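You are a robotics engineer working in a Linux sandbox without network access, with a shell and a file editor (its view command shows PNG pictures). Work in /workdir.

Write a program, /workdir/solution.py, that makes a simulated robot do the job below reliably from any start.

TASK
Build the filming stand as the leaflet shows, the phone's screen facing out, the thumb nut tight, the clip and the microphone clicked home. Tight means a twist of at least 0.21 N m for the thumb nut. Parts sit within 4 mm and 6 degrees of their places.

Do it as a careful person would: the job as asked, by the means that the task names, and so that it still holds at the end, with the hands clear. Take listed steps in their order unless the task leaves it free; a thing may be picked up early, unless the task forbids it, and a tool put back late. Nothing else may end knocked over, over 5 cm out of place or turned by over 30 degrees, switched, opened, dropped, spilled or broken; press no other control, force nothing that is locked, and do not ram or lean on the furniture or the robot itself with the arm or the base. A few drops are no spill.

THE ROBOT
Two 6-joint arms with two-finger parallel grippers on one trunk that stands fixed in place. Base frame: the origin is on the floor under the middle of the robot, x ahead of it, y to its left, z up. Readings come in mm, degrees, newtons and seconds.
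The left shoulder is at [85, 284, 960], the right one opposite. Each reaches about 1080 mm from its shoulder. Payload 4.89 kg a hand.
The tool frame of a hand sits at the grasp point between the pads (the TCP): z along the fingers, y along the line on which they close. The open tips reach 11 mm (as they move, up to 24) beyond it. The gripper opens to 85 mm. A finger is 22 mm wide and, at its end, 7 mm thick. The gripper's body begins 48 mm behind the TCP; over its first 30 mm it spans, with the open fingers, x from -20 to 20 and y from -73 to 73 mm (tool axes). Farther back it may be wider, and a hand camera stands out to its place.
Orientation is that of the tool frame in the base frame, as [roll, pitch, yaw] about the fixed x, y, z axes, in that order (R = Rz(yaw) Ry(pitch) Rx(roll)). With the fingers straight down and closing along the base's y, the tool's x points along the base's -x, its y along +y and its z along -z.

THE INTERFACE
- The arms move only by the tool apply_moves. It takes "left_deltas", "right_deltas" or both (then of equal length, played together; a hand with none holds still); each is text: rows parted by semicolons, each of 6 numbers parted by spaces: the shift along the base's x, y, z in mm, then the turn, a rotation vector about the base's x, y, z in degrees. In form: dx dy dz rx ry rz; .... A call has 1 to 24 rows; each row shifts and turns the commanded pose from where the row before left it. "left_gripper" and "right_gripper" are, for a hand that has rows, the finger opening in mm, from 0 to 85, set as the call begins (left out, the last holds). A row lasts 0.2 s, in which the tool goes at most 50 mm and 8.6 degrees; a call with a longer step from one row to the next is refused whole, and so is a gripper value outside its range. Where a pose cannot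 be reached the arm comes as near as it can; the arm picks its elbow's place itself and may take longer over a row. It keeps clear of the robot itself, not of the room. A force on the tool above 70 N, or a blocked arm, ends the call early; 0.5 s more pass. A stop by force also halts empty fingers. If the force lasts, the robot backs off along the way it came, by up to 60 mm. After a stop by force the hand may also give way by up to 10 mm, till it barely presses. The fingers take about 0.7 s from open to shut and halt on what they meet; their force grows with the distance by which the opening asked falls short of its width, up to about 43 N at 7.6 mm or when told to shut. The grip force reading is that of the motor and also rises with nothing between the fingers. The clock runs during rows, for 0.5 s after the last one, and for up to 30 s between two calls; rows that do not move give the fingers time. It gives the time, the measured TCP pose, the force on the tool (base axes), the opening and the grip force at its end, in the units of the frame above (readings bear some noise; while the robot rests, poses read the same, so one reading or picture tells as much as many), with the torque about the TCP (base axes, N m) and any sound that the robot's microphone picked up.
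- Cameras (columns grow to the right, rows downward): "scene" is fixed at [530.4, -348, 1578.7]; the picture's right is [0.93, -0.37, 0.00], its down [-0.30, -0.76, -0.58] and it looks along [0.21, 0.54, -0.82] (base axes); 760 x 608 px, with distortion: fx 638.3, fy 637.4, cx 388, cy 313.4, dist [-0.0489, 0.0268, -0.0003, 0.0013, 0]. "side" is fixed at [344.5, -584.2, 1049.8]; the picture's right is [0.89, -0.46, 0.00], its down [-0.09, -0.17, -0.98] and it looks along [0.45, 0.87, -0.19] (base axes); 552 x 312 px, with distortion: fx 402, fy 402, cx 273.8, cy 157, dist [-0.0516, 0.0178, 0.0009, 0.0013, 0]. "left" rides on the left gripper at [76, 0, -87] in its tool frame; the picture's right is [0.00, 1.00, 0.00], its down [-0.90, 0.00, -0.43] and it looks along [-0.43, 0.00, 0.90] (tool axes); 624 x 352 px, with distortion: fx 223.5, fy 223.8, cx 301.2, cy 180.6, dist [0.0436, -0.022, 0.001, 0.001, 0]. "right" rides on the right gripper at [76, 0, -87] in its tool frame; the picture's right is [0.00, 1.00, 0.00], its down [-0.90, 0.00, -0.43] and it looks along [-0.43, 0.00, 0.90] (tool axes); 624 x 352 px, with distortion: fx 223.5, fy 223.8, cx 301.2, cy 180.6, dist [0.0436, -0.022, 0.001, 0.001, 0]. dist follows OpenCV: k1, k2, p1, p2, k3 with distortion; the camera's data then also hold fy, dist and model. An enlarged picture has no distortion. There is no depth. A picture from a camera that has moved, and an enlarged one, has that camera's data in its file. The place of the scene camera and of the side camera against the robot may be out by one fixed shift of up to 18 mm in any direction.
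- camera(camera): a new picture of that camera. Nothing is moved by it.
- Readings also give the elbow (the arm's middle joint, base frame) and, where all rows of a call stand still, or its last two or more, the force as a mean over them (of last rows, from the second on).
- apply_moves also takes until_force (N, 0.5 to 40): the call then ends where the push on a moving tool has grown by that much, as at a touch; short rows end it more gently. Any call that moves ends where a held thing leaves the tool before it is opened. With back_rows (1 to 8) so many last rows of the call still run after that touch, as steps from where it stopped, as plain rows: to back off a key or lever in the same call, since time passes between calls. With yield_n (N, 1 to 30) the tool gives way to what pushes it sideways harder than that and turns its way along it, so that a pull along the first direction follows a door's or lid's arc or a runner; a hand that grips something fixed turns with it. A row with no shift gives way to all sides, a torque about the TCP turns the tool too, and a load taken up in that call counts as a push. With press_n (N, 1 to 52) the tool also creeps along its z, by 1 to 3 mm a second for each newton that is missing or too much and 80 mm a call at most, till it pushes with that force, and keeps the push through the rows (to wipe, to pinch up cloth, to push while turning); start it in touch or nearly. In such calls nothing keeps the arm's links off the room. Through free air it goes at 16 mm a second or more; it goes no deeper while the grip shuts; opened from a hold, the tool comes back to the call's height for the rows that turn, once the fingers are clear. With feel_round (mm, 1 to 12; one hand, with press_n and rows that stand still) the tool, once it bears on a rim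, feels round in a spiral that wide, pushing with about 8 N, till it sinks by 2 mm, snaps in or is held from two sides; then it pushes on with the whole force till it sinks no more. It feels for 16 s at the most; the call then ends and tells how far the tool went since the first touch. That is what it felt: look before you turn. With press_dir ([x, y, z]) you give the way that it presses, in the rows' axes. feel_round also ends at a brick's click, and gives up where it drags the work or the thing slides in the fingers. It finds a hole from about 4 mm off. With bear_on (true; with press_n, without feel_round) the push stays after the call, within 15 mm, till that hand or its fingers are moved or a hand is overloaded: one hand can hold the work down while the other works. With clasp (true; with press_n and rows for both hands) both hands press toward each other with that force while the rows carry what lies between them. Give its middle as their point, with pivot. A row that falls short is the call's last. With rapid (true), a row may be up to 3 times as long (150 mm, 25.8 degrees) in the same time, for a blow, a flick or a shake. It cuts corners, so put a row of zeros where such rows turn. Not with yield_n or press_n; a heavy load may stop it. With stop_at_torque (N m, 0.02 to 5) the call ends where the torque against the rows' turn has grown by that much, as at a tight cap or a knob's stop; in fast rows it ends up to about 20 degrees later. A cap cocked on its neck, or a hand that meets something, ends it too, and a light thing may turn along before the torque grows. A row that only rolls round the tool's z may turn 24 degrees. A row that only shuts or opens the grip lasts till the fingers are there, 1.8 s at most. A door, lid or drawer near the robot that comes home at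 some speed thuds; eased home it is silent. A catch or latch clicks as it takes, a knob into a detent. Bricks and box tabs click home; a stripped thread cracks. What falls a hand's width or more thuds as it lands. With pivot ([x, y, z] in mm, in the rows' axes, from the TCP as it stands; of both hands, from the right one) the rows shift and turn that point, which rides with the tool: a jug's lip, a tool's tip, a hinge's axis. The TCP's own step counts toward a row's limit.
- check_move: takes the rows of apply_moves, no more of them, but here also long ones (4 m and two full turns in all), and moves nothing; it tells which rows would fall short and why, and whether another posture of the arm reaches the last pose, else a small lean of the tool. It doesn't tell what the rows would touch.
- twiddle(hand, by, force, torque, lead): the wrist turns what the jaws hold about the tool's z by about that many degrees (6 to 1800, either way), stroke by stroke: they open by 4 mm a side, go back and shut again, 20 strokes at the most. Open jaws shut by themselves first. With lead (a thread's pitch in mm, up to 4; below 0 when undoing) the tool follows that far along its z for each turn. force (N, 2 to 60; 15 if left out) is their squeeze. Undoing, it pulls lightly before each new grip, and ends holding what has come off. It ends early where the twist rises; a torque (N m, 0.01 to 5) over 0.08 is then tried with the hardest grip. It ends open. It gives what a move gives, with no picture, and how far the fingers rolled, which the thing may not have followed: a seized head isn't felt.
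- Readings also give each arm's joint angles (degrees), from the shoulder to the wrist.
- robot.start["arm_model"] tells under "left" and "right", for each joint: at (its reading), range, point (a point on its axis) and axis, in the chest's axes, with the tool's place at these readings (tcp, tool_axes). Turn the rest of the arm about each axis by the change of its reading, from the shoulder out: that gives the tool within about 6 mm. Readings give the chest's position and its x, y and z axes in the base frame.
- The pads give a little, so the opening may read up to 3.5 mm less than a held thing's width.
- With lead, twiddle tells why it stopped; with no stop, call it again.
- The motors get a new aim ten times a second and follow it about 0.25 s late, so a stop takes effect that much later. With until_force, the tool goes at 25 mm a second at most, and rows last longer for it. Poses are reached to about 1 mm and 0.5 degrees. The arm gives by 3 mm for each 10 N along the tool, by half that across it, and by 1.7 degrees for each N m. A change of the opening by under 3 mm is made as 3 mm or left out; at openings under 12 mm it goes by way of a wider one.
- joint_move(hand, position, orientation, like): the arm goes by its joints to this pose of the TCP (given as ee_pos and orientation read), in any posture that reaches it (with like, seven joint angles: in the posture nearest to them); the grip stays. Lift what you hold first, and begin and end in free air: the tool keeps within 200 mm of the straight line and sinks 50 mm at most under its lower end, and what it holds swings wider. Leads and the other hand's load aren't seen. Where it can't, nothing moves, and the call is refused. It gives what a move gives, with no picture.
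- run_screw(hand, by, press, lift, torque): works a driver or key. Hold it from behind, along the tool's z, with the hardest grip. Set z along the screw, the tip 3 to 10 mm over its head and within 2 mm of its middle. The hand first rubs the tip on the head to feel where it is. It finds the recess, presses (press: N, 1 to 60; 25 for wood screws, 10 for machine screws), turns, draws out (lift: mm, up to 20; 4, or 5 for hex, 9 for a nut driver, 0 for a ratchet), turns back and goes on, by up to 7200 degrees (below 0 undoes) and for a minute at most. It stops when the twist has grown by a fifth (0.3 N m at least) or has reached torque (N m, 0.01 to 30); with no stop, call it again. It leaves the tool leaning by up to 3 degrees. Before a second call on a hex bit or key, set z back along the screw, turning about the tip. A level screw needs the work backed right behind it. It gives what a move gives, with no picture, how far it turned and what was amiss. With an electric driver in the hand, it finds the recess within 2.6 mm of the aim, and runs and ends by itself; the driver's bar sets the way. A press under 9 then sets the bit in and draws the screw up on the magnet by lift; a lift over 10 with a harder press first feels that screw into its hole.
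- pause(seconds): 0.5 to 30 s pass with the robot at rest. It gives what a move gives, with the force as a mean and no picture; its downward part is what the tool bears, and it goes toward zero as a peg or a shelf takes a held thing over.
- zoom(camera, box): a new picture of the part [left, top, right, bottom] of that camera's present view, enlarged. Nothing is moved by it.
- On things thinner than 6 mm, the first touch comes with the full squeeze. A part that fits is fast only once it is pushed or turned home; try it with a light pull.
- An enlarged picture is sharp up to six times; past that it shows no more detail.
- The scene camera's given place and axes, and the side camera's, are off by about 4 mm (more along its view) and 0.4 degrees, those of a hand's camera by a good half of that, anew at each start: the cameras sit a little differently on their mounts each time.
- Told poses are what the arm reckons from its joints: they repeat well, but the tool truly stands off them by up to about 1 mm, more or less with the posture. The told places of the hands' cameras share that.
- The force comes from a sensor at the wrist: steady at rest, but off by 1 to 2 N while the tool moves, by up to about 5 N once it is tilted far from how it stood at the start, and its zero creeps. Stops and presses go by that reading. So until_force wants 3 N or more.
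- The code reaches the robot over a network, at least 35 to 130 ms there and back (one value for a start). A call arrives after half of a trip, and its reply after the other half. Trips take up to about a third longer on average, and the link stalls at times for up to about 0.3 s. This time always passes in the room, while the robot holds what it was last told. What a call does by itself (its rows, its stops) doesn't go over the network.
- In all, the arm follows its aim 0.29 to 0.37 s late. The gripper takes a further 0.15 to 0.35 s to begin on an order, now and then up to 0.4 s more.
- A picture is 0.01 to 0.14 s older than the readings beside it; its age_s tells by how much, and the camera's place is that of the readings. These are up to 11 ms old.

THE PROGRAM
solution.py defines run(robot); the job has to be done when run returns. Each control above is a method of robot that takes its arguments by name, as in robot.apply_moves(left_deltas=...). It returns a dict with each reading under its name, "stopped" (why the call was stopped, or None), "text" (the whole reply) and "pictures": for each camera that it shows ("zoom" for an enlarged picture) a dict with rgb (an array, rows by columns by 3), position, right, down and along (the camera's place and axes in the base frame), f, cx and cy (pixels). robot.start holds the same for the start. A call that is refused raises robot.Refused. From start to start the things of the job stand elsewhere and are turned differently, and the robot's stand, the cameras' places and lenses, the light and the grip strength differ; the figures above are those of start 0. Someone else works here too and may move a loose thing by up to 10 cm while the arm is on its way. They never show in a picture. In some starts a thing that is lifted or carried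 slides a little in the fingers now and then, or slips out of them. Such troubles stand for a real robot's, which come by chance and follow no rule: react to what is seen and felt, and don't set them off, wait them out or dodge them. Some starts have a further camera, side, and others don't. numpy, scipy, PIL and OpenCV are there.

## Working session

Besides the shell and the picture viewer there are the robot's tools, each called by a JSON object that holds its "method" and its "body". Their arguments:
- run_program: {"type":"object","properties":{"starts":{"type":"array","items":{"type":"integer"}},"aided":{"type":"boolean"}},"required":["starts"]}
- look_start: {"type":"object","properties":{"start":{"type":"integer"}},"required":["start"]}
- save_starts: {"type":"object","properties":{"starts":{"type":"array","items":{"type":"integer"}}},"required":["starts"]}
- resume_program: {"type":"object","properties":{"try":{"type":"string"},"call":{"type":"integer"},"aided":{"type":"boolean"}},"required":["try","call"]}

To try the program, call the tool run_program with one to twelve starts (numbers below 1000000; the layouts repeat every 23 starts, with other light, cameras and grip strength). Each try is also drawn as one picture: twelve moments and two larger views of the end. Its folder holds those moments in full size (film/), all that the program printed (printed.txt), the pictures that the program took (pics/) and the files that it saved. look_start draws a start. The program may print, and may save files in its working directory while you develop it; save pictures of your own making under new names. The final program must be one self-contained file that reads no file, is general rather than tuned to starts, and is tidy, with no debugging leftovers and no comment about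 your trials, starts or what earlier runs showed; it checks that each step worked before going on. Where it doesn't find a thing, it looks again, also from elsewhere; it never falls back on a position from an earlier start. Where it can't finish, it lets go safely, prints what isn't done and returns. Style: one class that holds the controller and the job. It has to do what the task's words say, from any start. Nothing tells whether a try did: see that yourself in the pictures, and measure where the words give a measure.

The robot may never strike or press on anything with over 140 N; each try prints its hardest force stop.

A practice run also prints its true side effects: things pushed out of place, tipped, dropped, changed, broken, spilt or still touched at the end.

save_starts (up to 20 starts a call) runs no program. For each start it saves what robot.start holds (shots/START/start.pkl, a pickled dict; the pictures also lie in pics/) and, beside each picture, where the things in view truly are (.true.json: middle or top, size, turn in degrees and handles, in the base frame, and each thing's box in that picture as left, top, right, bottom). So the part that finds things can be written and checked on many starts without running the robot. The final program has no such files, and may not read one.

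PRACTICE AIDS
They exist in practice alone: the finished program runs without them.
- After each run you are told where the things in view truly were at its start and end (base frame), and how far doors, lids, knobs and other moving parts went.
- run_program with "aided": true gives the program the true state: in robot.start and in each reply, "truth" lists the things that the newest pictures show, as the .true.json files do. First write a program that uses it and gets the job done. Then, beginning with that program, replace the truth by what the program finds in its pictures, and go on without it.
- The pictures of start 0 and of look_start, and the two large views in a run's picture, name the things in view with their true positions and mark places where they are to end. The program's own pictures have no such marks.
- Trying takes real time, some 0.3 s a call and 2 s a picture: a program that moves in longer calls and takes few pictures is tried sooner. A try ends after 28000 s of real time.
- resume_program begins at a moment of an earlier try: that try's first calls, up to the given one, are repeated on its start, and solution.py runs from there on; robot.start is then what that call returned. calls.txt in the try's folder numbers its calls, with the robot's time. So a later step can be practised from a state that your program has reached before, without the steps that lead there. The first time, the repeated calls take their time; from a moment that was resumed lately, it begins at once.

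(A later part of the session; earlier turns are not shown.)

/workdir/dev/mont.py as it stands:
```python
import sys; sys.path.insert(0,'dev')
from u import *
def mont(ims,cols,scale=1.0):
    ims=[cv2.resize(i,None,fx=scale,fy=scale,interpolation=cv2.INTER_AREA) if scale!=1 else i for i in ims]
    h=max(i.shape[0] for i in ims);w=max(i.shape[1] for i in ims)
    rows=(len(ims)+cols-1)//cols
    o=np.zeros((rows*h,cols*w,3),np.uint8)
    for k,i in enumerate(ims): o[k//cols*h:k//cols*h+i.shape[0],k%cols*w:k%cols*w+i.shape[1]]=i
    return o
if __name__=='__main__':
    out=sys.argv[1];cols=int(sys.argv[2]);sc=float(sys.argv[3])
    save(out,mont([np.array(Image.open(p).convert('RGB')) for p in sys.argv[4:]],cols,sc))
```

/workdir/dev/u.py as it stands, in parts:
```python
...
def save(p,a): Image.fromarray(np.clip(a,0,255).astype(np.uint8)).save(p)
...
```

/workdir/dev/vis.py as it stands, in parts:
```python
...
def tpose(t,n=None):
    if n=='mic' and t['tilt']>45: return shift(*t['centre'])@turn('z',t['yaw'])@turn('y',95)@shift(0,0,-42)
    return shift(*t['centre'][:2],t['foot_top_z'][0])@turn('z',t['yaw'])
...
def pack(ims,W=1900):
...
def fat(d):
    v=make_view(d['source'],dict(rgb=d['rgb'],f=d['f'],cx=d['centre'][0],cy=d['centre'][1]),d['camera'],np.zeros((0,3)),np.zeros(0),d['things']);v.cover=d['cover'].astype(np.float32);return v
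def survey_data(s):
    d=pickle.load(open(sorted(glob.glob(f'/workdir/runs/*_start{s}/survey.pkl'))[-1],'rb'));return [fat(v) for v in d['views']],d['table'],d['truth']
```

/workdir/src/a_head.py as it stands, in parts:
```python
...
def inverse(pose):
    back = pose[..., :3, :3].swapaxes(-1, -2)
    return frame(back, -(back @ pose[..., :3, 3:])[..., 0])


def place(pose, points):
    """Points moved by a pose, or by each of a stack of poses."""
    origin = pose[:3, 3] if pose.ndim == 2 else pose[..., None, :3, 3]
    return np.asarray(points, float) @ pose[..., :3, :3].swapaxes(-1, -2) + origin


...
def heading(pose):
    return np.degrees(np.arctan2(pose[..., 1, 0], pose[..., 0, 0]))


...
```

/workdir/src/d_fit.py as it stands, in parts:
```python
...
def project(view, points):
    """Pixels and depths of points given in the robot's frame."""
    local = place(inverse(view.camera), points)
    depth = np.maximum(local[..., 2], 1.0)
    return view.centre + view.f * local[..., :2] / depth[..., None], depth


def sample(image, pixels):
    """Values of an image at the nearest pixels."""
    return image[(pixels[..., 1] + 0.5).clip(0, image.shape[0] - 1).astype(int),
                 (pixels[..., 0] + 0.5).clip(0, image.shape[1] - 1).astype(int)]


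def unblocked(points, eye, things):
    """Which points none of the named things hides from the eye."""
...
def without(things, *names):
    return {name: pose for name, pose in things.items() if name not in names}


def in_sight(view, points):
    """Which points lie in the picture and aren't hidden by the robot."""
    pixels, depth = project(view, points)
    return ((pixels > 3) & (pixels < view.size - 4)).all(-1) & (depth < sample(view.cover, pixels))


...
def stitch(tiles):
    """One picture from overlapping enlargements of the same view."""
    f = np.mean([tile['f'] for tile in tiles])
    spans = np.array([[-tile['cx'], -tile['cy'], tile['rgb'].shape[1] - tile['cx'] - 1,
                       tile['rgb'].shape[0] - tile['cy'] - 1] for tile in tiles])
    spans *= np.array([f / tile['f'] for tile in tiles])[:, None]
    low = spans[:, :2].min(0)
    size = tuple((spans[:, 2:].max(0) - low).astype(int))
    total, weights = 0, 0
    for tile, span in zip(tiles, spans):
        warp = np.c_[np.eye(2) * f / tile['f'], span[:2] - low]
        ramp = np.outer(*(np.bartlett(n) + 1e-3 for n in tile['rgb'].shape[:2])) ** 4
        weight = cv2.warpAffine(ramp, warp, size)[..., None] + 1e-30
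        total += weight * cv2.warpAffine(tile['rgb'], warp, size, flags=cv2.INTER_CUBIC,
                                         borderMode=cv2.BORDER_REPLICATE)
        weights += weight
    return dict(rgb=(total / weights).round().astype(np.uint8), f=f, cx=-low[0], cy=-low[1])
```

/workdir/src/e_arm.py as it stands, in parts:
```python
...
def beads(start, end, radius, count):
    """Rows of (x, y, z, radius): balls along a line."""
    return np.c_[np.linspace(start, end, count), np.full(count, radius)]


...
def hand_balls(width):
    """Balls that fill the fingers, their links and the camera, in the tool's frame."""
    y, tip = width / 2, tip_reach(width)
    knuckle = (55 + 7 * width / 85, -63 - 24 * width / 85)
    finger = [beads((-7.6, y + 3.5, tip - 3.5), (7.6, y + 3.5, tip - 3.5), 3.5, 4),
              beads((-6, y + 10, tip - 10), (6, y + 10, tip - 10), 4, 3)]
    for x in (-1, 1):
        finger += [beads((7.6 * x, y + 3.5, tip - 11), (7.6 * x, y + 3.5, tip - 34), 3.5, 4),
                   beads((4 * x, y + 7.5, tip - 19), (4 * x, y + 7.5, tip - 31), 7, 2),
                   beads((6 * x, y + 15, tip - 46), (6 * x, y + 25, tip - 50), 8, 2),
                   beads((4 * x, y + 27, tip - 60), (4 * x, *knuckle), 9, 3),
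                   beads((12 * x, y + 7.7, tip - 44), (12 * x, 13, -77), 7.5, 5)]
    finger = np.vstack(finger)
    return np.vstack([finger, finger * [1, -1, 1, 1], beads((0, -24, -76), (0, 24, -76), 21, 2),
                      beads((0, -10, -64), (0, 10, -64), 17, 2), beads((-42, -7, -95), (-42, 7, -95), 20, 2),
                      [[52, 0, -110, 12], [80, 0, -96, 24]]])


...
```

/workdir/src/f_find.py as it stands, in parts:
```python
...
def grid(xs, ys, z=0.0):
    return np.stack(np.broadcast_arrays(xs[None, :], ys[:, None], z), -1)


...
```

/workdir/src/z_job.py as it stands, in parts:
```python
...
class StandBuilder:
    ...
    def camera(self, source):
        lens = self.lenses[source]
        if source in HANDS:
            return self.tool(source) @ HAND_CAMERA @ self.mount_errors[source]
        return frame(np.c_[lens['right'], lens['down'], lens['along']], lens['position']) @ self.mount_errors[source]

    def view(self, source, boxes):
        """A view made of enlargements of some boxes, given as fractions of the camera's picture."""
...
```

{"method": "run_program", "body": {"starts": [0,1,2,3,4,5,6,7,8,9,10,11], "aided": true}}

```text
start 0: the program ran to its end; ended at 21 s after 32 calls; force stops 0; side effects: none; picture: runs/015_start0/film.png
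truly, at the start (base frame, mm): filming stand base middle [780.0, 81.0, 775.0], turned 95.0 degrees; power bank middle [698.0, -100.0, 770.0], turned -146.0 degrees; stand pole middle [850.0, 466.0, 812.0], turned 47.0 degrees; cross bar middle [775.0, 233.0, 757.0], turned 4.0 degrees; phone cradle middle [897.0, 12.0, 794.0], turned 97.0 degrees; phone middle [800.0, -157.0, 781.0], turned -81.0 degrees; video light middle [825.0, 355.0, 777.0], turned 71.0 degrees; light battery middle [672.0, 562.0, 768.0], turned -156.0 degrees; warm filter middle [838.0, -151.0, 777.0], turned -81.0 degrees; foam windscreen middle [663.0, 131.0, 763.0], turned -74.0 degrees; thumb nut middle [959.0, 35.0, 748.0], turned -56.0 degrees; phone clip middle [671.0, 17.0, 748.0], turned -40.0 degrees; microphone middle [945.0, 347.0, 752.0], turned 53.0 degrees; cheese waffle middle [714.0, -311.0, 789.0]; cheese waffle middle [714.0, -377.0, 789.0]; door lever middle [289.0, 672.0, 1021.0], turned to -0.0 degrees (shut 0.0, open 40.0)
truly, at the end (base frame, mm): filming stand base middle [780.0, 81.0, 775.0], turned 95.0 degrees; power bank middle [698.0, -100.0, 770.0], turned -146.0 degrees; stand pole middle [850.0, 466.0, 812.0], turned 47.0 degrees; cross bar middle [775.0, 233.0, 757.0], turned 4.0 degrees; phone cradle middle [897.0, 12.0, 794.0], turned 97.0 degrees; phone middle [800.0, -157.0, 781.0], turned -81.0 degrees; video light middle [825.0, 355.0, 777.0], turned 71.0 degrees; light battery middle [672.0, 562.0, 768.0], turned -156.0 degrees; warm filter middle [838.0, -151.0, 777.0], turned -81.0 degrees; foam windscreen middle [663.0, 131.0, 763.0], turned -74.0 degrees; thumb nut middle [959.0, 35.0, 748.0], turned -56.0 degrees; phone clip middle [671.0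, 17.0, 748.0], turned -40.0 degrees; microphone middle [945.0, 347.0, 752.0], turned 53.0 degrees; slotted wooden rest middle [820.0, -154.0, 751.0], turned -81.0 degrees; cheese waffle middle [714.0, -311.0, 789.0]; green plate middle [895.0, -345.0, 749.0], turned -90.0 degrees
truly, parts that move: door lever turns from 0 (shut) to 40 (open) degrees: -0 at the start, -0 to -0 on the way, -0 at the end
7 21.0 34

start 1: the program ran to its end; ended at 24 s after 32 calls; force stops 0; side effects: none; picture: runs/015_start1/film.png
truly, at the start (base frame, mm): filming stand base middle [816.0, 95.0, 775.0], turned 149.0 degrees; power bank middle [883.0, -67.0, 770.0], turned -59.0 degrees; stand pole middle [775.0, 335.0, 812.0], turned -6.0 degrees; cross bar middle [795.0, 245.0, 757.0], turned 0.0 degrees; phone cradle middle [965.0, -90.0, 794.0], turned 98.0 degrees; phone middle [755.0, -133.0, 781.0], turned -81.0 degrees; video light middle [785.0, 504.0, 777.0], turned 72.0 degrees; light battery middle [917.0, 429.0, 768.0], turned -72.0 degrees; warm filter middle [793.0, -127.0, 777.0], turned -81.0 degrees; foam windscreen middle [703.0, 346.0, 763.0], turned 16.0 degrees; thumb nut middle [1005.0, 101.0, 748.0], turned 13.0 degrees; phone clip middle [654.0, 17.0, 748.0], turned -163.0 degrees; microphone middle [967.0, 365.0, 752.0], turned -175.0 degrees; door lever middle [289.0, 672.0, 1021.0], turned to -0.0 degrees (shut 0.0, open 40.0); cheese waffle middle [714.0, -377.0, 789.0]; sausage patty middle [730.0, -507.0, 759.0], turned -90.0 degrees
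truly, at the end (base frame, mm): filming stand base middle [816.0, 95.0, 775.0], turned 149.0 degrees; power bank middle [883.0, -67.0, 770.0], turned -59.0 degrees; stand pole middle [775.0, 335.0, 812.0], turned -6.0 degrees; cross bar middle [795.0, 245.0, 757.0], turned 0.0 degrees; phone cradle middle [965.0, -90.0, 794.0], turned 98.0 degrees; phone middle [755.0, -133.0, 781.0], turned -81.0 degrees; video light middle [785.0, 504.0, 777.0], turned 72.0 degrees; light battery middle [917.0, 429.0, 768.0], turned -72.0 degrees; warm filter middle [793.0, -127.0, 777.0], turned -81.0 degrees; foam windscreen middle [703.0, 346.0, 763.0], turned 16.0 degrees; thumb nut middle [1005.0, 101.0, 748.0], turned 13.0 degrees; phone clip middle [654.0, 17.0, 748.0], turned -163.0 degrees; microphone middle [967.0, 365.0, 752.0], turned -175.0 degrees; slotted wooden rest middle [775.0, -130.0, 751.0], turned -81.0 degrees; leaflet middle [1163.0, 139.0, 873.0], turned -94.0 degrees; cheese waffle middle [714.0, -311.0, 789.0]
truly, parts that move: door lever turns from 0 (shut) to 40 (open) degrees: -0 at the start, -0 to -0 on the way, -0 at the end
7 24.0 40

start 2: the program ran to its end; ended at 26 s after 33 calls; force stops 0; side effects: none; picture: runs/015_start2/film.png
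truly, at the start (base frame, mm): filming stand base middle [606.0, -618.0, 775.0], turned -54.0 degrees; power bank middle [240.0, -689.0, 770.0], turned -164.0 degrees; stand pole middle [812.0, -227.0, 812.0], turned 75.0 degrees; cross bar middle [648.0, -419.0, 757.0], turned -46.0 degrees; phone cradle middle [523.0, -813.0, 794.0], turned -159.0 degrees; phone middle [398.0, -666.0, 781.0], turned -153.0 degrees; video light middle [762.0, -361.0, 777.0], turned -126.0 degrees; light battery middle [466.0, -531.0, 768.0], turned 144.0 degrees; warm filter middle [416.0, -700.0, 777.0], turned -153.0 degrees; foam windscreen middle [824.0, -476.0, 763.0], turned 179.0 degrees; thumb nut middle [309.0, -603.0, 748.0], turned -167.0 degrees; phone clip middle [678.0, -309.0, 748.0], turned 0.0 degrees; microphone middle [504.0, -445.0, 752.0], turned -85.0 degrees; door lever middle [609.0, 200.0, 1021.0], turned to -0.0 degrees (shut 0.0, open 40.0); cheese waffle middle [214.0, -796.0, 789.0]; green plate middle [318.0, -948.0, 749.0], turned -135.0 degrees
truly, at the end (base frame, mm): filming stand base middle [606.0, -618.0, 775.0], turned -54.0 degrees; power bank middle [240.0, -689.0, 770.0], turned -164.0 degrees; stand pole middle [812.0, -227.0, 812.0], turned 75.0 degrees; cross bar middle [648.0, -419.0, 757.0], turned -46.0 degrees; phone cradle middle [523.0, -813.0, 794.0], turned -159.0 degrees; phone middle [398.0, -666.0, 781.0], turned -153.0 degrees; video light middle [762.0, -361.0, 777.0], turned -126.0 degrees; light battery middle [466.0, -531.0, 768.0], turned 144.0 degrees; warm filter middle [416.0, -700.0, 777.0], turned -153.0 degrees; foam windscreen middle [824.0, -476.0, 763.0], turned 179.0 degrees; thumb nut middle [309.0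, -603.0, 748.0], turned -167.0 degrees; phone clip middle [678.0, -309.0, 748.0], turned 0.0 degrees; microphone middle [504.0, -445.0, 752.0], turned -85.0 degrees; cheese waffle middle [214.0, -796.0, 789.0]; cheese waffle middle [168.0, -842.0, 789.0]; waffle stand middle [191.0, -820.0, 766.0], turned -135.0 degrees
truly, parts that move: door lever turns from 0 (shut) to 40 (open) degrees: -0 at the start, -0 to -0 on the way, -0 at the end
7 26.2 41

start 3: the program ran to its end; ended at 20 s after 32 calls; force stops 0; side effects: none; picture: runs/015_start3/film.png
truly, at the start (base frame, mm): filming stand base middle [827.0, 43.0, 775.0], turned 69.0 degrees; power bank middle [738.0, -211.0, 770.0], turned -120.0 degrees; stand pole middle [1015.0, 283.0, 812.0], turned 17.0 degrees; cross bar middle [862.0, 198.0, 757.0], turned 1.0 degrees; phone cradle middle [963.0, 5.0, 794.0], turned -92.0 degrees; phone middle [835.0, -160.0, 781.0], turned -87.0 degrees; video light middle [811.0, 302.0, 777.0], turned -134.0 degrees; light battery middle [937.0, 497.0, 768.0], turned 79.0 degrees; warm filter middle [874.0, -158.0, 777.0], turned -87.0 degrees; foam windscreen middle [714.0, 467.0, 763.0], turned -10.0 degrees; thumb nut middle [1016.0, -89.0, 748.0], turned 179.0 degrees; phone clip middle [683.0, -36.0, 748.0], turned 128.0 degrees; microphone middle [894.0, 415.0, 752.0], turned -136.0 degrees; door lever middle [339.0, 622.0, 1021.0], turned to -0.0 degrees (shut 0.0, open 40.0); slotted wooden rest middle [855.0, -159.0, 751.0], turned -87.0 degrees; cheese waffle middle [764.0, -361.0, 789.0]
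truly, at the end (base frame, mm): filming stand base middle [827.0, 43.0, 775.0], turned 69.0 degrees; power bank middle [738.0, -211.0, 770.0], turned -120.0 degrees; stand pole middle [1015.0, 283.0, 812.0], turned 17.0 degrees; cross bar middle [862.0, 198.0, 757.0], turned 1.0 degrees; phone cradle middle [963.0, 5.0, 794.0], turned -92.0 degrees; phone middle [835.0, -160.0, 781.0], turned -87.0 degrees; video light middle [811.0, 302.0, 777.0], turned -134.0 degrees; light battery middle [937.0, 497.0, 768.0], turned 79.0 degrees; warm filter middle [874.0, -158.0, 777.0], turned -87.0 degrees; foam windscreen middle [714.0, 467.0, 763.0], turned -10.0 degrees; thumb nut middle [1016.0, -89.0, 748.0], turned 179.0 degrees; phone clip middle [683.0, -36.0, 748.0], turned 128.0 degrees; microphone middle [894.0, 415.0, 752.0], turned -136.0 degrees; cheese waffle middle [764.0, -361.0, 789.0]; cheese waffle middle [764.0, -427.0, 789.0]; waffle stand middle [765.0, -395.0, 766.0], turned -90.0 degrees
truly, parts that move: door lever turns from 0 (shut) to 40 (open) degrees: -0 at the start, -0 to -0 on the way, -0 at the end
7 19.5 38

start 4: the program ran to its end; ended at 23 s after 33 calls; force stops 0; side effects: none; picture: runs/015_start4/film.png
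truly, at the start (base frame, mm): filming stand base middle [804.0, 112.0, 775.0], turned 9.0 degrees; power bank middle [730.0, -171.0, 770.0], turned 70.0 degrees; stand pole middle [887.0, 448.0, 812.0], turned -130.0 degrees; cross bar middle [778.0, 273.0, 757.0], turned -6.0 degrees; phone cradle middle [905.0, -201.0, 794.0], turned 180.0 degrees; phone middle [812.0, -67.0, 781.0], turned -80.0 degrees; video light middle [777.0, 491.0, 777.0], turned 1.0 degrees; light battery middle [817.0, 410.0, 768.0], turned 90.0 degrees; warm filter middle [850.0, -60.0, 777.0], turned -80.0 degrees; foam windscreen middle [950.0, 306.0, 763.0], turned 1.0 degrees; thumb nut middle [960.0, -23.0, 748.0], turned 100.0 degrees; phone clip middle [681.0, 40.0, 748.0], turned 90.0 degrees; microphone middle [650.0, 404.0, 752.0], turned -1.0 degrees; door lever middle [289.0, 672.0, 1021.0], turned to -0.0 degrees (shut 0.0, open 40.0); cheese waffle middle [714.0, -311.0, 789.0]; slotted wooden rest middle [832.0, -64.0, 751.0], turned -80.0 degrees
truly, at the end (base frame, mm): filming stand base middle [804.0, 112.0, 775.0], turned 9.0 degrees; power bank middle [730.0, -171.0, 770.0], turned 70.0 degrees; stand pole middle [887.0, 448.0, 812.0], turned -130.0 degrees; cross bar middle [778.0, 273.0, 757.0], turned -6.0 degrees; phone cradle middle [905.0, -201.0, 794.0], turned 180.0 degrees; phone middle [812.0, -67.0, 781.0], turned -80.0 degrees; video light middle [777.0, 491.0, 777.0], turned 1.0 degrees; light battery middle [817.0, 410.0, 768.0], turned 90.0 degrees; warm filter middle [850.0, -60.0, 777.0], turned -80.0 degrees; foam windscreen middle [950.0, 306.0, 763.0], turned 1.0 degrees; thumb nut middle [960.0, -23.0, 748.0], turned 100.0 degrees;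 phone clip middle [681.0, 40.0, 748.0], turned 90.0 degrees; microphone middle [650.0, 404.0, 752.0], turned -1.0 degrees; cheese waffle middle [714.0, -377.0, 789.0]; cheese waffle middle [714.0, -311.0, 789.0]; green plate middle [895.0, -345.0, 749.0], turned -90.0 degrees
truly, parts that move: door lever turns from 0 (shut) to 40 (open) degrees: -0 at the start, -0 to -0 on the way, -0 at the end
7 22.5 35

start 5: the program ran to its end; ended at 20 s after 32 calls; force stops 0; side effects: none; picture: runs/015_start5/film.png
truly, at the start (base frame, mm): filming stand base middle [848.0, 72.0, 775.0], turned -87.0 degrees; power bank middle [715.0, 121.0, 770.0], turned -171.0 degrees; stand pole middle [860.0, 372.0, 812.0], turned -1.0 degrees; cross bar middle [842.0, 241.0, 757.0], turned 1.0 degrees; phone cradle middle [1022.0, -146.0, 794.0], turned 19.0 degrees; phone middle [684.0, -117.0, 781.0], turned -82.0 degrees; video light middle [696.0, 471.0, 777.0], turned -27.0 degrees; light battery middle [783.0, -70.0, 768.0], turned 42.0 degrees; warm filter middle [722.0, -111.0, 777.0], turned -82.0 degrees; foam windscreen middle [859.0, 454.0, 763.0], turned 67.0 degrees; thumb nut middle [964.0, 55.0, 748.0], turned 92.0 degrees; phone clip middle [686.0, 376.0, 748.0], turned -143.0 degrees; microphone middle [768.0, 362.0, 752.0], turned -164.0 degrees; door lever middle [289.0, 672.0, 1021.0], turned to -0.0 degrees (shut 0.0, open 40.0); slotted wooden rest middle [704.0, -114.0, 751.0], turned -82.0 degrees; cheese waffle middle [714.0, -311.0, 789.0]
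truly, at the end (base frame, mm): filming stand base middle [848.0, 72.0, 775.0], turned -87.0 degrees; power bank middle [715.0, 121.0, 770.0], turned -171.0 degrees; stand pole middle [860.0, 372.0, 812.0], turned -1.0 degrees; cross bar middle [842.0, 241.0, 757.0], turned 1.0 degrees; phone cradle middle [1022.0, -146.0, 794.0], turned 19.0 degrees; phone middle [684.0, -117.0, 781.0], turned -82.0 degrees; video light middle [696.0, 471.0, 777.0], turned -27.0 degrees; light battery middle [783.0, -70.0, 768.0], turned 42.0 degrees; warm filter middle [722.0, -111.0, 777.0], turned -82.0 degrees; foam windscreen middle [859.0, 454.0, 763.0], turned 67.0 degrees; thumb nut middle [964.0, 55.0, 748.0], turned 92.0 degrees; phone clip middle [686.0, 376.0, 748.0], turned -143.0 degrees; microphone middle [768.0, 362.0, 752.0], turned -164.0 degrees; cheese waffle middle [714.0, -377.0, 789.0]; cheese waffle middle [714.0, -311.0, 789.0]; green plate middle [895.0, -345.0, 749.0], turned -90.0 degrees
truly, parts that move: door lever turns from 0 (shut) to 40 (open) degrees: -0 at the start, -0 to -0 on the way, -0 at the end
7 20.1 41

start 6: the program ran to its end; ended at 23 s after 32 calls; force stops 0; side effects: none; picture: runs/015_start6/film.png
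truly, at the start (base frame, mm): filming stand base middle [815.0, 53.0, 775.0], turned 96.0 degrees; power bank middle [659.0, -224.0, 770.0], turned -122.0 degrees; stand pole middle [940.0, 356.0, 812.0], turned 3.0 degrees; cross bar middle [858.0, 225.0, 757.0], turned 0.0 degrees; phone cradle middle [1007.0, -111.0, 794.0], turned 82.0 degrees; phone middle [749.0, -136.0, 781.0], turned -92.0 degrees; video light middle [741.0, 433.0, 777.0], turned 131.0 degrees; light battery middle [709.0, 520.0, 768.0], turned 139.0 degrees; warm filter middle [787.0, -138.0, 777.0], turned -92.0 degrees; foam windscreen middle [673.0, 12.0, 763.0], turned -67.0 degrees; thumb nut middle [876.0, 321.0, 748.0], turned -134.0 degrees; phone clip middle [936.0, -23.0, 748.0], turned 40.0 degrees; microphone middle [917.0, 485.0, 752.0], turned -177.0 degrees; door lever middle [289.0, 672.0, 1021.0], turned to -0.0 degrees (shut 0.0, open 40.0); slotted wooden rest middle [769.0, -137.0, 751.0], turned -92.0 degrees; cheese waffle middle [714.0, -311.0, 789.0]
truly, at the end (base frame, mm): filming stand base middle [815.0, 53.0, 775.0], turned 96.0 degrees; power bank middle [659.0, -224.0, 770.0], turned -122.0 degrees; stand pole middle [940.0, 356.0, 812.0], turned 3.0 degrees; cross bar middle [858.0, 225.0, 757.0], turned 0.0 degrees; phone cradle middle [1007.0, -111.0, 794.0], turned 82.0 degrees; phone middle [749.0, -136.0, 781.0], turned -92.0 degrees; video light middle [741.0, 433.0, 777.0], turned 131.0 degrees; light battery middle [709.0, 520.0, 768.0], turned 139.0 degrees; warm filter middle [787.0, -138.0, 777.0], turned -92.0 degrees; foam windscreen middle [673.0, 12.0, 763.0], turned -67.0 degrees; thumb nut middle [876.0, 321.0, 748.0], turned -134.0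 degrees; phone clip middle [936.0, -23.0, 748.0], turned 40.0 degrees; microphone middle [917.0, 485.0, 752.0], turned -177.0 degrees; cheese waffle middle [714.0, -377.0, 789.0]; cheese waffle middle [714.0, -311.0, 789.0]; green plate middle [895.0, -345.0, 749.0], turned -90.0 degrees
truly, parts that move: door lever turns from 0 (shut) to 40 (open) degrees: -0 at the start, -0 to -0 on the way, -0 at the end
7 22.1 35

start 7: the program ran to its end; ended at 28 s after 33 calls; force stops 0; side effects: none; picture: runs/015_start7/film.png
truly, at the start (base frame, mm): filming stand base middle [612.0, -630.0, 775.0], turned 162.0 degrees; power bank middle [346.0, -636.0, 770.0], turned 170.0 degrees; stand pole middle [544.0, -435.0, 812.0], turned 137.0 degrees; cross bar middle [656.0, -436.0, 757.0], turned -43.0 degrees; phone cradle middle [494.0, -787.0, 794.0], turned 40.0 degrees; phone middle [389.0, -741.0, 781.0], turned -121.0 degrees; video light middle [729.0, -316.0, 777.0], turned -101.0 degrees; light battery middle [807.0, -441.0, 768.0], turned -38.0 degrees; warm filter middle [422.0, -761.0, 777.0], turned -121.0 degrees; foam windscreen middle [848.0, -390.0, 763.0], turned -110.0 degrees; thumb nut middle [433.0, -539.0, 748.0], turned -17.0 degrees; phone clip middle [510.0, -515.0, 748.0], turned -30.0 degrees; microphone middle [888.0, -233.0, 752.0], turned 178.0 degrees; door lever middle [609.0, 200.0, 1021.0], turned to -0.0 degrees (shut 0.0, open 40.0); green plate middle [318.0, -948.0, 749.0], turned -135.0 degrees; cheese waffle middle [214.0, -796.0, 789.0]
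truly, at the end (base frame, mm): filming stand base middle [612.0, -630.0, 775.0], turned 162.0 degrees; power bank middle [346.0, -636.0, 770.0], turned 170.0 degrees; stand pole middle [544.0, -435.0, 812.0], turned 137.0 degrees; cross bar middle [656.0, -436.0, 757.0], turned -43.0 degrees; phone cradle middle [494.0, -787.0, 794.0], turned 40.0 degrees; phone middle [389.0, -741.0, 781.0], turned -121.0 degrees; video light middle [729.0, -316.0, 777.0], turned -101.0 degrees; light battery middle [807.0, -441.0, 768.0], turned -38.0 degrees; warm filter middle [422.0, -761.0, 777.0], turned -121.0 degrees; foam windscreen middle [848.0, -390.0, 763.0], turned -110.0 degrees; thumb nut middle [433.0, -539.0, 748.0], turned -17.0 degrees; phone clip middle [510.0, -515.0, 748.0], turned -30.0 degrees; microphone middle [888.0, -233.0, 752.0], turned 178.0 degrees; cheese waffle middle [214.0, -796.0, 789.0]; cheese waffle middle [168.0, -842.0, 789.0]; waffle stand middle [191.0, -820.0, 766.0], turned -135.0 degrees
truly, parts that move: door lever turns from 0 (shut) to 40 (open) degrees: -0 at the start, -0 to -0 on the way, -0 at the end
7 27.6 39

start 8: the program ran to its end; ended at 22 s after 32 calls; force stops 0; side effects: none; picture: runs/015_start8/film.png
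truly, at the start (base frame, mm): filming stand base middle [902.0, 109.0, 775.0], turned -91.0 degrees; power bank middle [883.0, -51.0, 770.0], turned -53.0 degrees; stand pole middle [1035.0, 119.0, 812.0], turned -158.0 degrees; cross bar middle [889.0, 260.0, 757.0], turned 0.0 degrees; phone cradle middle [1001.0, -167.0, 794.0], turned 166.0 degrees; phone middle [749.0, -142.0, 781.0], turned -77.0 degrees; video light middle [779.0, 363.0, 777.0], turned 139.0 degrees; light battery middle [1074.0, 487.0, 768.0], turned -167.0 degrees; warm filter middle [786.0, -133.0, 777.0], turned -77.0 degrees; foam windscreen middle [913.0, 484.0, 763.0], turned -54.0 degrees; thumb nut middle [762.0, 19.0, 748.0], turned 2.0 degrees; phone clip middle [697.0, 342.0, 748.0], turned -96.0 degrees; microphone middle [714.0, 481.0, 752.0], turned 155.0 degrees; door lever middle [339.0, 672.0, 1021.0], turned to -0.0 degrees (shut 0.0, open 40.0); slotted wooden rest middle [768.0, -138.0, 751.0], turned -77.0 degrees; cheese waffle middle [764.0, -311.0, 789.0]
truly, at the end (base frame, mm): filming stand base middle [902.0, 109.0, 775.0], turned -91.0 degrees; power bank middle [883.0, -51.0, 770.0], turned -53.0 degrees; stand pole middle [1035.0, 119.0, 812.0], turned -158.0 degrees; cross bar middle [889.0, 260.0, 757.0], turned 0.0 degrees; phone cradle middle [1001.0, -167.0, 794.0], turned 166.0 degrees; phone middle [749.0, -142.0, 781.0], turned -77.0 degrees; video light middle [779.0, 363.0, 777.0], turned 139.0 degrees; light battery middle [1074.0, 487.0, 768.0], turned -167.0 degrees; warm filter middle [786.0, -133.0, 777.0], turned -77.0 degrees; foam windscreen middle [913.0, 484.0, 763.0], turned -54.0 degrees; thumb nut middle [762.0, 19.0, 748.0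], turned 2.0 degrees; phone clip middle [697.0, 342.0, 748.0], turned -96.0 degrees; microphone middle [714.0, 481.0, 752.0], turned 155.0 degrees; cheese waffle middle [764.0, -311.0, 789.0]; cheese waffle middle [764.0, -377.0, 789.0]; waffle stand middle [765.0, -345.0, 766.0], turned -90.0 degrees
truly, parts that move: door lever turns from 0 (shut) to 40 (open) degrees: -0 at the start, -0 to -0 on the way, -0 at the end
7 21.6 41

start 9: the program ran to its end; ended at 22 s after 32 calls; force stops 0; side effects: none; picture: runs/015_start9/film.png
truly, at the start (base frame, mm): filming stand base middle [646.0, -382.0, 775.0], turned -138.0 degrees; power bank middle [443.0, -499.0, 770.0], turned 123.0 degrees; stand pole middle [1032.0, -226.0, 812.0], turned 25.0 degrees; cross bar middle [860.0, -339.0, 757.0], turned 141.0 degrees; phone cradle middle [678.0, -659.0, 794.0], turned 64.0 degrees; phone middle [486.0, -592.0, 781.0], turned -128.0 degrees; video light middle [946.0, -63.0, 777.0], turned 168.0 degrees; light battery middle [698.0, -506.0, 768.0], turned -173.0 degrees; warm filter middle [516.0, -616.0, 777.0], turned -128.0 degrees; foam windscreen middle [911.0, -198.0, 763.0], turned -60.0 degrees; thumb nut middle [833.0, -481.0, 748.0], turned -131.0 degrees; phone clip middle [543.0, -344.0, 748.0], turned 75.0 degrees; microphone middle [749.0, -422.0, 752.0], turned -156.0 degrees; slotted wooden rest middle [502.0, -604.0, 751.0], turned -128.0 degrees; cheese waffle middle [356.0, -654.0, 789.0]; door lever middle [750.0, 342.0, 1021.0], turned to -0.0 degrees (shut 0.0, open 40.0)
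truly, at the end (base frame, mm): filming stand base middle [646.0, -382.0, 775.0], turned -138.0 degrees; power bank middle [443.0, -499.0, 770.0], turned 123.0 degrees; stand pole middle [1032.0, -226.0, 812.0], turned 25.0 degrees; cross bar middle [860.0, -339.0, 757.0], turned 141.0 degrees; phone cradle middle [678.0, -659.0, 794.0], turned 64.0 degrees; phone middle [486.0, -592.0, 781.0], turned -128.0 degrees; video light middle [946.0, -63.0, 777.0], turned 168.0 degrees; light battery middle [698.0, -506.0, 768.0], turned -173.0 degrees; warm filter middle [516.0, -616.0, 777.0], turned -128.0 degrees; foam windscreen middle [911.0, -198.0, 763.0], turned -60.0 degrees; thumb nut middle [833.0, -481.0, 748.0], turned -131.0 degrees; phone clip middle [543.0, -344.0, 748.0], turned 75.0 degrees; microphone middle [749.0, -422.0, 752.0], turned -156.0 degrees; door lever middle [750.0, 342.0, 1021.0], turned to -0.0 degrees (shut 0.0, open 40.0); leaflet middle [898.0, -684.0, 873.0], turned -131.0 degrees
truly, parts that move: door lever turns from 0 (shut) to 40 (open) degrees: -0 at the start, -0 to -0 on the way, -0 at the end
7 21.8 41

start 10: the program ran to its end; ended at 26 s after 33 calls; force stops 0; side effects: none; picture: runs/015_start10/film.png
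truly, at the start (base frame, mm): filming stand base middle [515.0, -587.0, 775.0], turned 131.0 degrees; power bank middle [514.0, -849.0, 770.0], turned 31.0 degrees; stand pole middle [901.0, -409.0, 812.0], turned 81.0 degrees; cross bar middle [648.0, -427.0, 757.0], turned -15.0 degrees; phone cradle middle [465.0, -804.0, 794.0], turned -143.0 degrees; phone middle [369.0, -746.0, 781.0], turned -131.0 degrees; video light middle [926.0, -263.0, 777.0], turned 141.0 degrees; light battery middle [815.0, -552.0, 768.0], turned -152.0 degrees; warm filter middle [398.0, -771.0, 777.0], turned -131.0 degrees; foam windscreen middle [854.0, -349.0, 763.0], turned -89.0 degrees; thumb nut middle [372.0, -651.0, 748.0], turned 82.0 degrees; phone clip middle [696.0, -715.0, 748.0], turned -9.0 degrees; microphone middle [792.0, -160.0, 752.0], turned 66.0 degrees; cheese waffle middle [168.0, -842.0, 789.0]; cheese waffle middle [214.0, -796.0, 789.0]; poached egg middle [154.0, -1013.0, 759.0], turned -135.0 degrees
truly, at the end (base frame, mm): filming stand base middle [515.0, -587.0, 775.0], turned 131.0 degrees; power bank middle [514.0, -849.0, 770.0], turned 31.0 degrees; stand pole middle [901.0, -409.0, 812.0], turned 81.0 degrees; cross bar middle [648.0, -427.0, 757.0], turned -15.0 degrees; phone cradle middle [465.0, -804.0, 794.0], turned -143.0 degrees; phone middle [369.0, -746.0, 781.0], turned -131.0 degrees; video light middle [926.0, -263.0, 777.0], turned 141.0 degrees; light battery middle [815.0, -552.0, 768.0], turned -152.0 degrees; warm filter middle [398.0, -771.0, 777.0], turned -131.0 degrees; foam windscreen middle [854.0, -349.0, 763.0], turned -89.0 degrees; thumb nut middle [372.0, -651.0, 748.0], turned 82.0 degrees; phone clip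 middle [696.0, -715.0, 748.0], turned -9.0 degrees; microphone middle [792.0, -160.0, 752.0], turned 66.0 degrees; green plate middle [318.0, -948.0, 749.0], turned -135.0 degrees; door lever middle [609.0, 200.0, 1021.0], turned to -0.0 degrees (shut 0.0, open 40.0); slotted wooden rest middle [383.0, -759.0, 751.0], turned -131.0 degrees
truly, parts that move: door lever turns from 0 (shut) to 40 (open) degrees: -0 at the start, -0 to -0 on the way, -0 at the end
7 25.8 41

start 11: the program ran to its end; ended at 20 s after 32 calls; force stops 0; side effects: none; picture: runs/015_start11/film.png
truly, at the start (base frame, mm): filming stand base middle [865.0, 64.0, 775.0], turned -93.0 degrees; power bank middle [1012.0, 110.0, 770.0], turned 81.0 degrees; stand pole middle [797.0, 470.0, 812.0], turned 84.0 degrees; cross bar middle [859.0, 241.0, 757.0], turned 174.0 degrees; phone cradle middle [962.0, -119.0, 794.0], turned -99.0 degrees; phone middle [788.0, -172.0, 781.0], turned -75.0 degrees; video light middle [939.0, 392.0, 777.0], turned -121.0 degrees; light battery middle [859.0, 433.0, 768.0], turned 37.0 degrees; warm filter middle [825.0, -162.0, 777.0], turned -75.0 degrees; foam windscreen middle [717.0, 455.0, 763.0], turned -58.0 degrees; thumb nut middle [1017.0, 27.0, 748.0], turned -176.0 degrees; phone clip middle [757.0, 392.0, 748.0], turned -115.0 degrees; microphone middle [851.0, 348.0, 752.0], turned -84.0 degrees; door lever middle [339.0, 672.0, 1021.0], turned to -0.0 degrees (shut 0.0, open 40.0); slotted wooden rest middle [807.0, -167.0, 751.0], turned -75.0 degrees; cheese waffle middle [764.0, -311.0, 789.0]
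truly, at the end (base frame, mm): filming stand base middle [865.0, 64.0, 775.0], turned -93.0 degrees; power bank middle [1012.0, 110.0, 770.0], turned 81.0 degrees; stand pole middle [797.0, 470.0, 812.0], turned 84.0 degrees; cross bar middle [859.0, 241.0, 757.0], turned 174.0 degrees; phone cradle middle [962.0, -119.0, 794.0], turned -99.0 degrees; phone middle [788.0, -172.0, 781.0], turned -75.0 degrees; video light middle [939.0, 392.0, 777.0], turned -121.0 degrees; light battery middle [859.0, 433.0, 768.0], turned 37.0 degrees; warm filter middle [825.0, -162.0, 777.0], turned -75.0 degrees; foam windscreen middle [717.0, 455.0, 763.0], turned -58.0 degrees; thumb nut middle [1017.0, 27.0, 748.0], turned -176.0 degrees; phone clip middle [757.0, 392.0, 748.0], turned -115.0 degrees; microphone middle [851.0, 348.0, 752.0], turned -84.0 degrees; cheese waffle middle [764.0, -311.0, 789.0]; cheese waffle middle [764.0, -377.0, 789.0]; waffle stand middle [765.0, -345.0, 766.0], turned -90.0 degrees
truly, parts that move: door lever turns from 0 (shut) to 40 (open) degrees: -0 at the start, -0 to -0 on the way, -0 at the end
7 20.1 38
```

```bash
cd /workdir/dev; cat > t1.py <<'EOF'
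from vis import *
V,T,th=survey_data(4);print([v.size for v in V],[v.f for v in V])
ims=[]
for s in (4,7):
  V,T,th=survey_data(s)
  for v in V[3:]:
    im=v.rgb.copy();im[v.cover<5e4]=im[v.cover<5e4]//2+np.array([0,0,100],np.uint8);ims.append(cv2.resize(im,None,fx=.75,fy=.75,interpolation=cv2.INTER_AREA))
save('v.png',pack(ims,1850))
for s in range(12):
    V,T,th=survey_data(s);t=th.get('leaflet');print(s,t and (place(inverse(T),t['centre']).round(),t['yaw']-heading(T),t['size']),'rest' in th)
EOF
python3 t1.py
```

```text
[array([1458, 1168]), array([1221,  690]), array([1221,  690]), array([1221,  690]), array([1221,  690]), array([1221,  690]), array([1221,  690])] [np.float64(1142.8249999999998), np.float64(400.175), np.float64(400.175), np.float64(400.175), np.float64(400.175), np.float64(400.175), np.float64(400.175)]
0 (array([-200.,  176.,  133.]), np.float64(-4.0), [420.0, 193.0, 265.0]) True
1 (array([-195.,  212.,  133.]), np.float64(-3.0), [420.0, 193.0, 265.0]) True
2 (array([-138.,  202.,  133.]), np.float64(1.0), [420.0, 193.0, 265.0]) True
3 (array([-145.,  144.,  133.]), np.float64(0.0), [420.0, 193.0, 265.0]) True
4 (array([-145.,  163.,  133.]), np.float64(-3.0), [420.0, 193.0, 265.0]) True
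5 (array([-175.,  135.,  133.]), np.float64(0.0), [420.0, 193.0, 265.0]) True
6 (array([-221.,  195.,  133.]), np.float64(1.0), [420.0, 193.0, 265.0]) True
7 (array([-260.,  189.,  133.]), np.float64(-2.0), [420.0, 193.0, 265.0]) True
8 None True
9 (array([-91., 165., 133.]), np.float64(4.0), [420.0, 193.0, 265.0]) True
10 (array([-95., 204., 133.]), np.float64(-3.0), [420.0, 193.0, 265.0]) True
11 (array([-103.,  160.,  133.]), np.float64(1.0), [420.0, 193.0, 265.0]) True
```

View /workdir/dev/v.png

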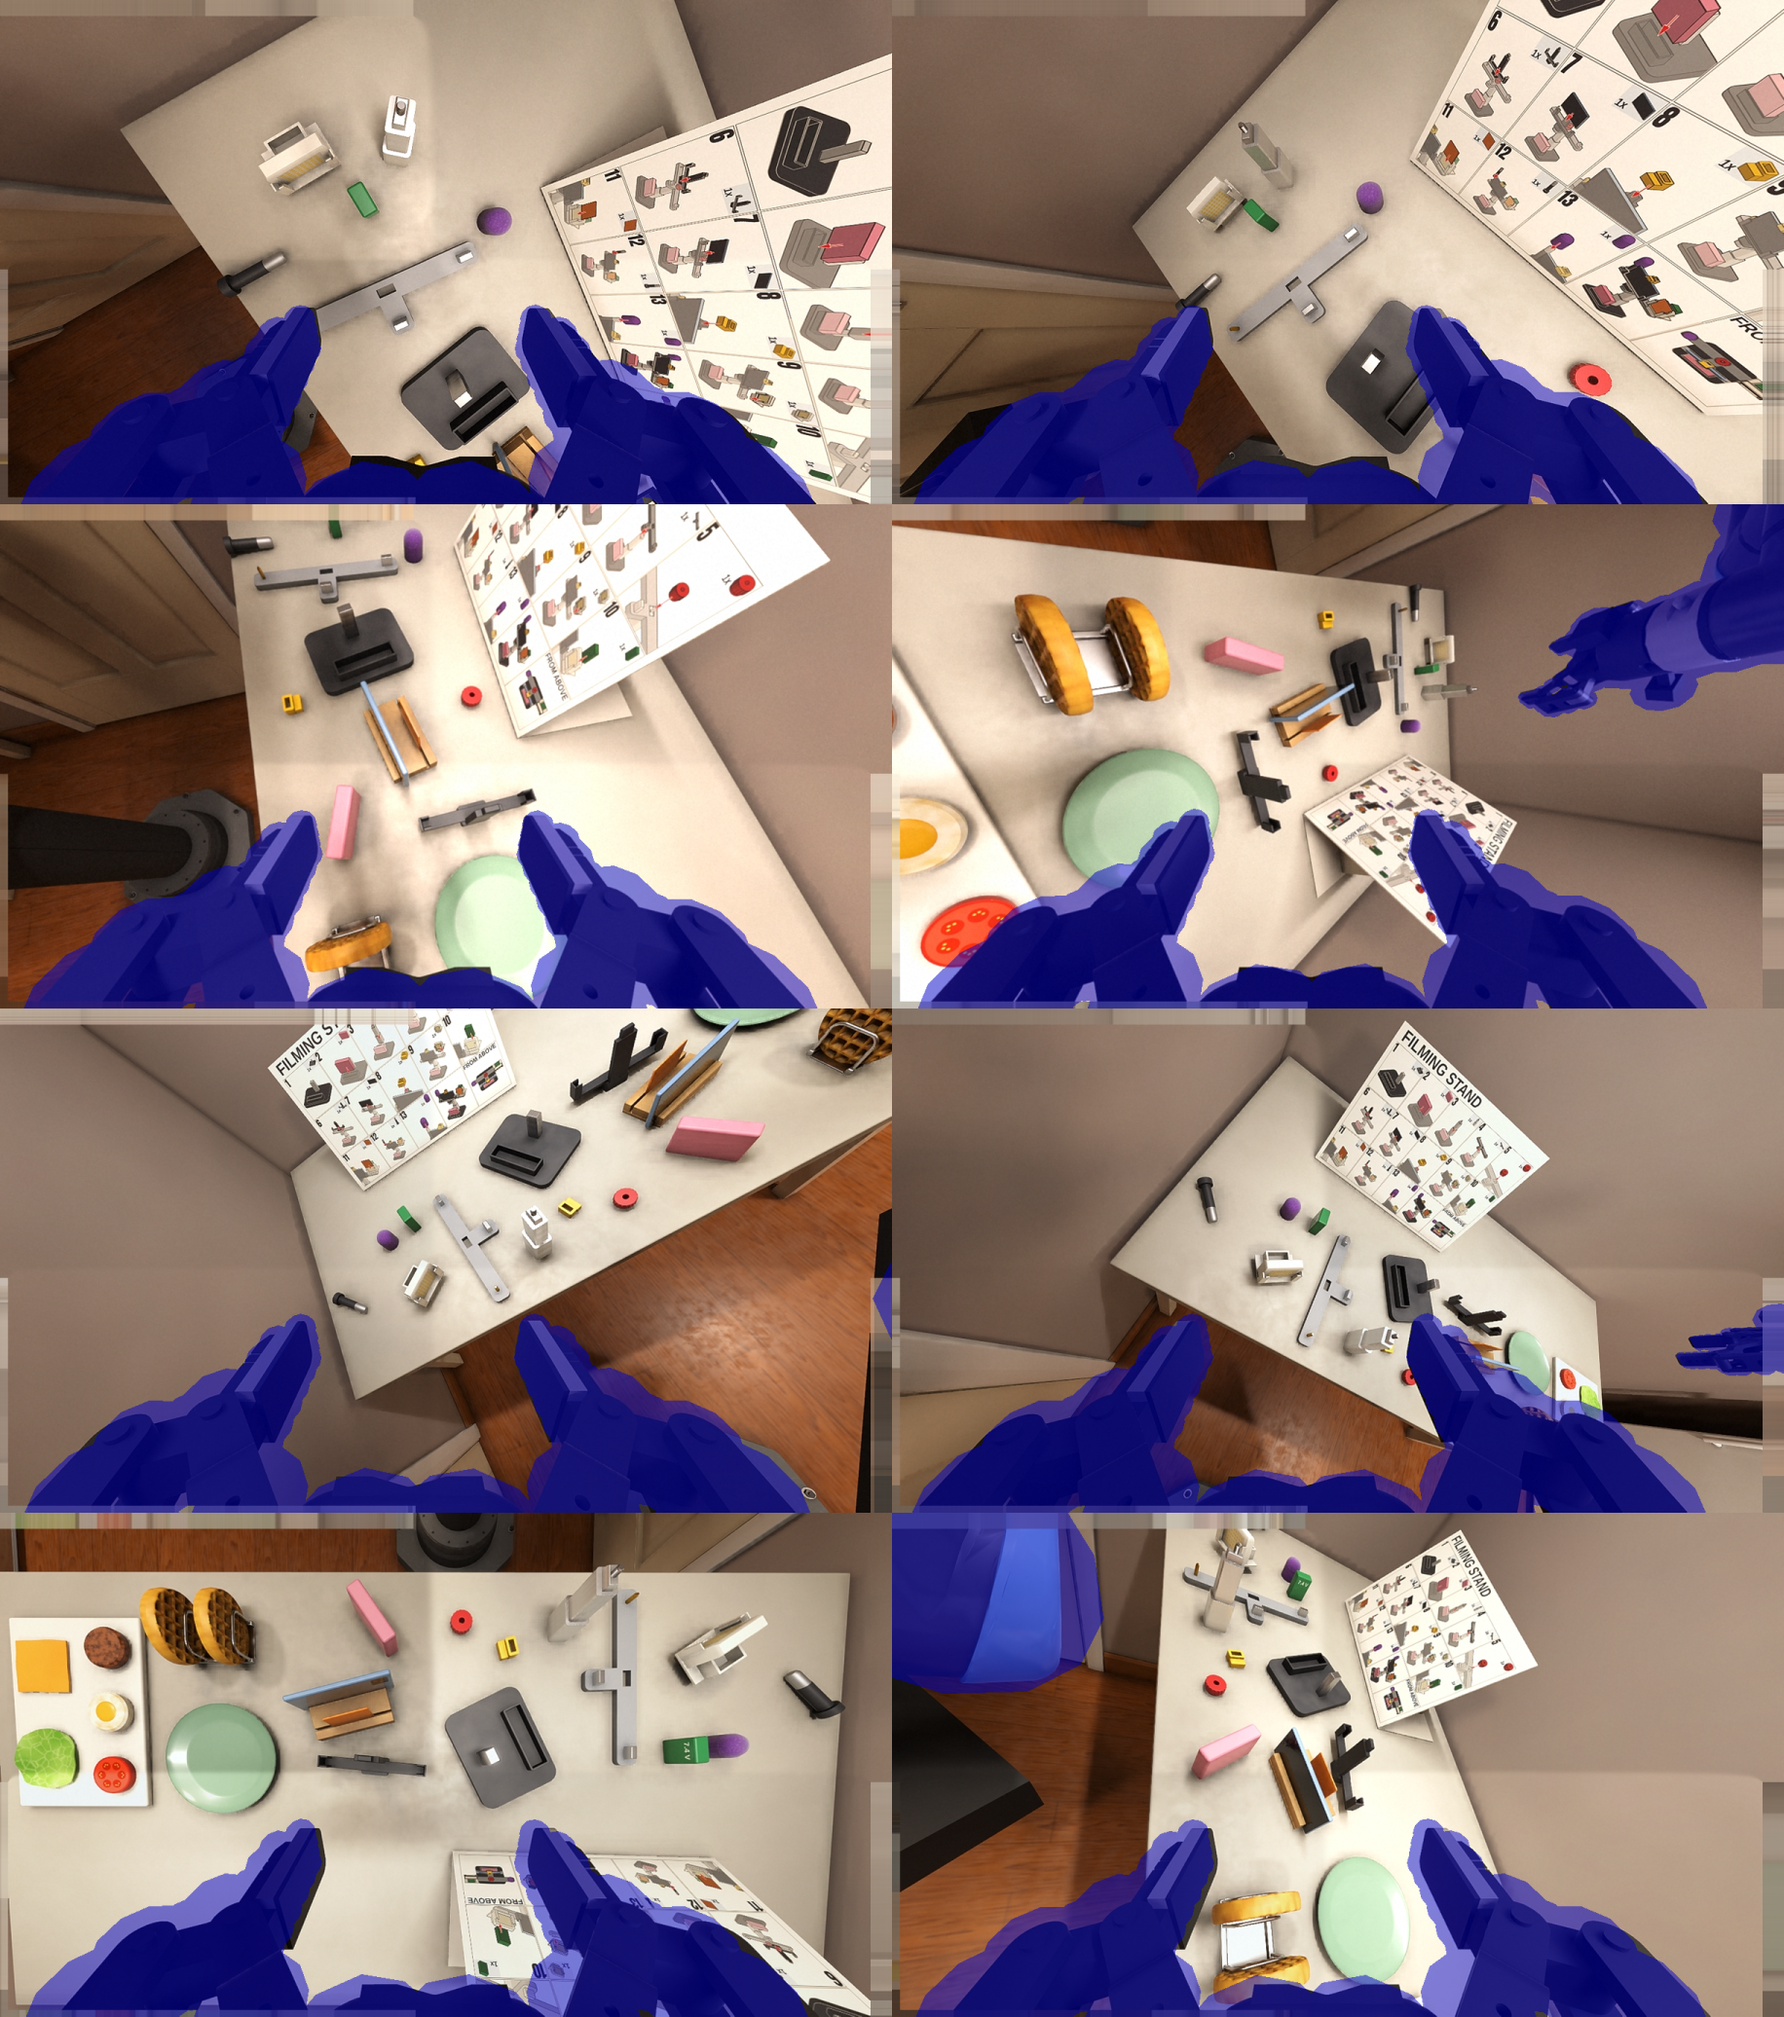

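```bash
cd /workdir; python3 - <<'EOF'
p='/workdir/src/d_fit.py';s=open(p).read()
s=s.replace('''    low = spans[:, :2].min(0)
    size = tuple((spans[:, 2:].max(0) - low).astype(int))
''','''    low = np.sort(spans[:, :2], axis=0)[1]
    size = tuple((np.sort(spans[:, 2:], axis=0)[-2] - low).astype(int))
''').replace('"""One picture from overlapping enlargements of the same view."""','"""One picture from overlapping enlargements of the four quarters of a view."""')
open(p,'w').write(s)
p='/workdir/src/e_arm.py';s=open(p).read()
s=s.replace('''beads((0, -10, -64), (0, 10, -64), 17, 2), beads''','''beads((0, -10, -64), (0, 10, -64), 17, 2), beads((14, -13, -57), (14, 13, -57), 7, 3),
                      beads''')
open(p,'w').write(s)
p='/workdir/dev/vis.py';s=open(p).read()
s=s.replace("""'rb'));return [fat(v) for v in d['views']]""","""'rb'))
    for v in d['views']:
        c=v['cover'];c[:22]=0;c[-12:]=0;c[:,:14]=0;c[:,-32:]=0
    return [fat(v) for v in d['views']]""")
open(p,'w').write(s)
EOF
cd dev; cat > t1.py <<'EOF'
from vis import *
PT={'bank':[(0,0,30)],'nut':[(9,0,12),(-9,0,12)],'clip':[(0,-7,7)],'foam':[(0,0,25)],'battery':[(0,0,20)],'filter':[(0,0,45)],'rest':[(0,-30,14),(0,30,14),(50,0,14)],'base':[(55,30,10),(-55,30,10)],'cradle':[(0,9.5,60),(0,0,10)],'mic':[(0,0,30)],'bar':[(60,24,6),(-60,24,6)],'pole':[(0,0,30),(0,0,90)],'light':[(0,0,15),(0,-8,65)],'phone':[(0,0,69)]}
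S={k:[] for k in PT};W=[]
for s in range(12):
    V,T,th=survey_data(s);P={k:tpose(t,k) for k,t in th.items() if k in PT}
    for v in V:
        g=place(T,grid(np.arange(-650,650,20),np.arange(-340,340,20))).reshape(-1,3);g=g[in_sight(v,g)]
        if len(g)<50: continue
        c=sample(v.tone,project(v,g)[0]);white=np.median(c,0);W.append(white)
        for k in PT:
            p=place(P[k],PT[k]);p=p[in_sight(v,p)&unblocked(p,v.camera[:3,3],without(P,k))]
            S[k]+=list(sample(v.tone,project(v,p)[0])/white)
W=np.array(W);print(np.percentile(W,[1,10,50,90,99],axis=0))
import matplotlib;matplotlib.use('Agg');import matplotlib.pyplot as plt
f,a=plt.subplots(1,2,figsize=(19,9))
for i,(k,c) in enumerate(S.items()):
    c=np.array(c)+.08;m=c.mean(1);x=(c[:,0]-c[:,1])/m;y=((c[:,0]+c[:,1])/2-c[:,2])/m
    a[0].scatter(x,y,s=8,label=k,color=plt.cm.tab20(i));a[1].scatter(m-.08,i+np.random.rand(len(m))*.6,s=8,color=plt.cm.tab20(i));a[1].text(0,i,k)
a[0].legend();a[0].grid();plt.tight_layout();plt.savefig('v.png',dpi=80)
EOF
python3 t1.py
```

```text
[[152.7  140.18 118.68]
 [157.84 146.75 127.7 ]
 [179.   168.68 149.49]
 [216.94 204.23 177.98]
 [235.51 213.7  191.29]]Traceback (most recent call last):
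  File "/workdir/dev/t1.py", line 14, in <module>
    import matplotlib;matplotlib.use('Agg');import matplotlib.pyplot as plt
    ^^^^^^^^^^^^^^^^^
ModuleNotFoundError: No module named 'matplotlib'
```

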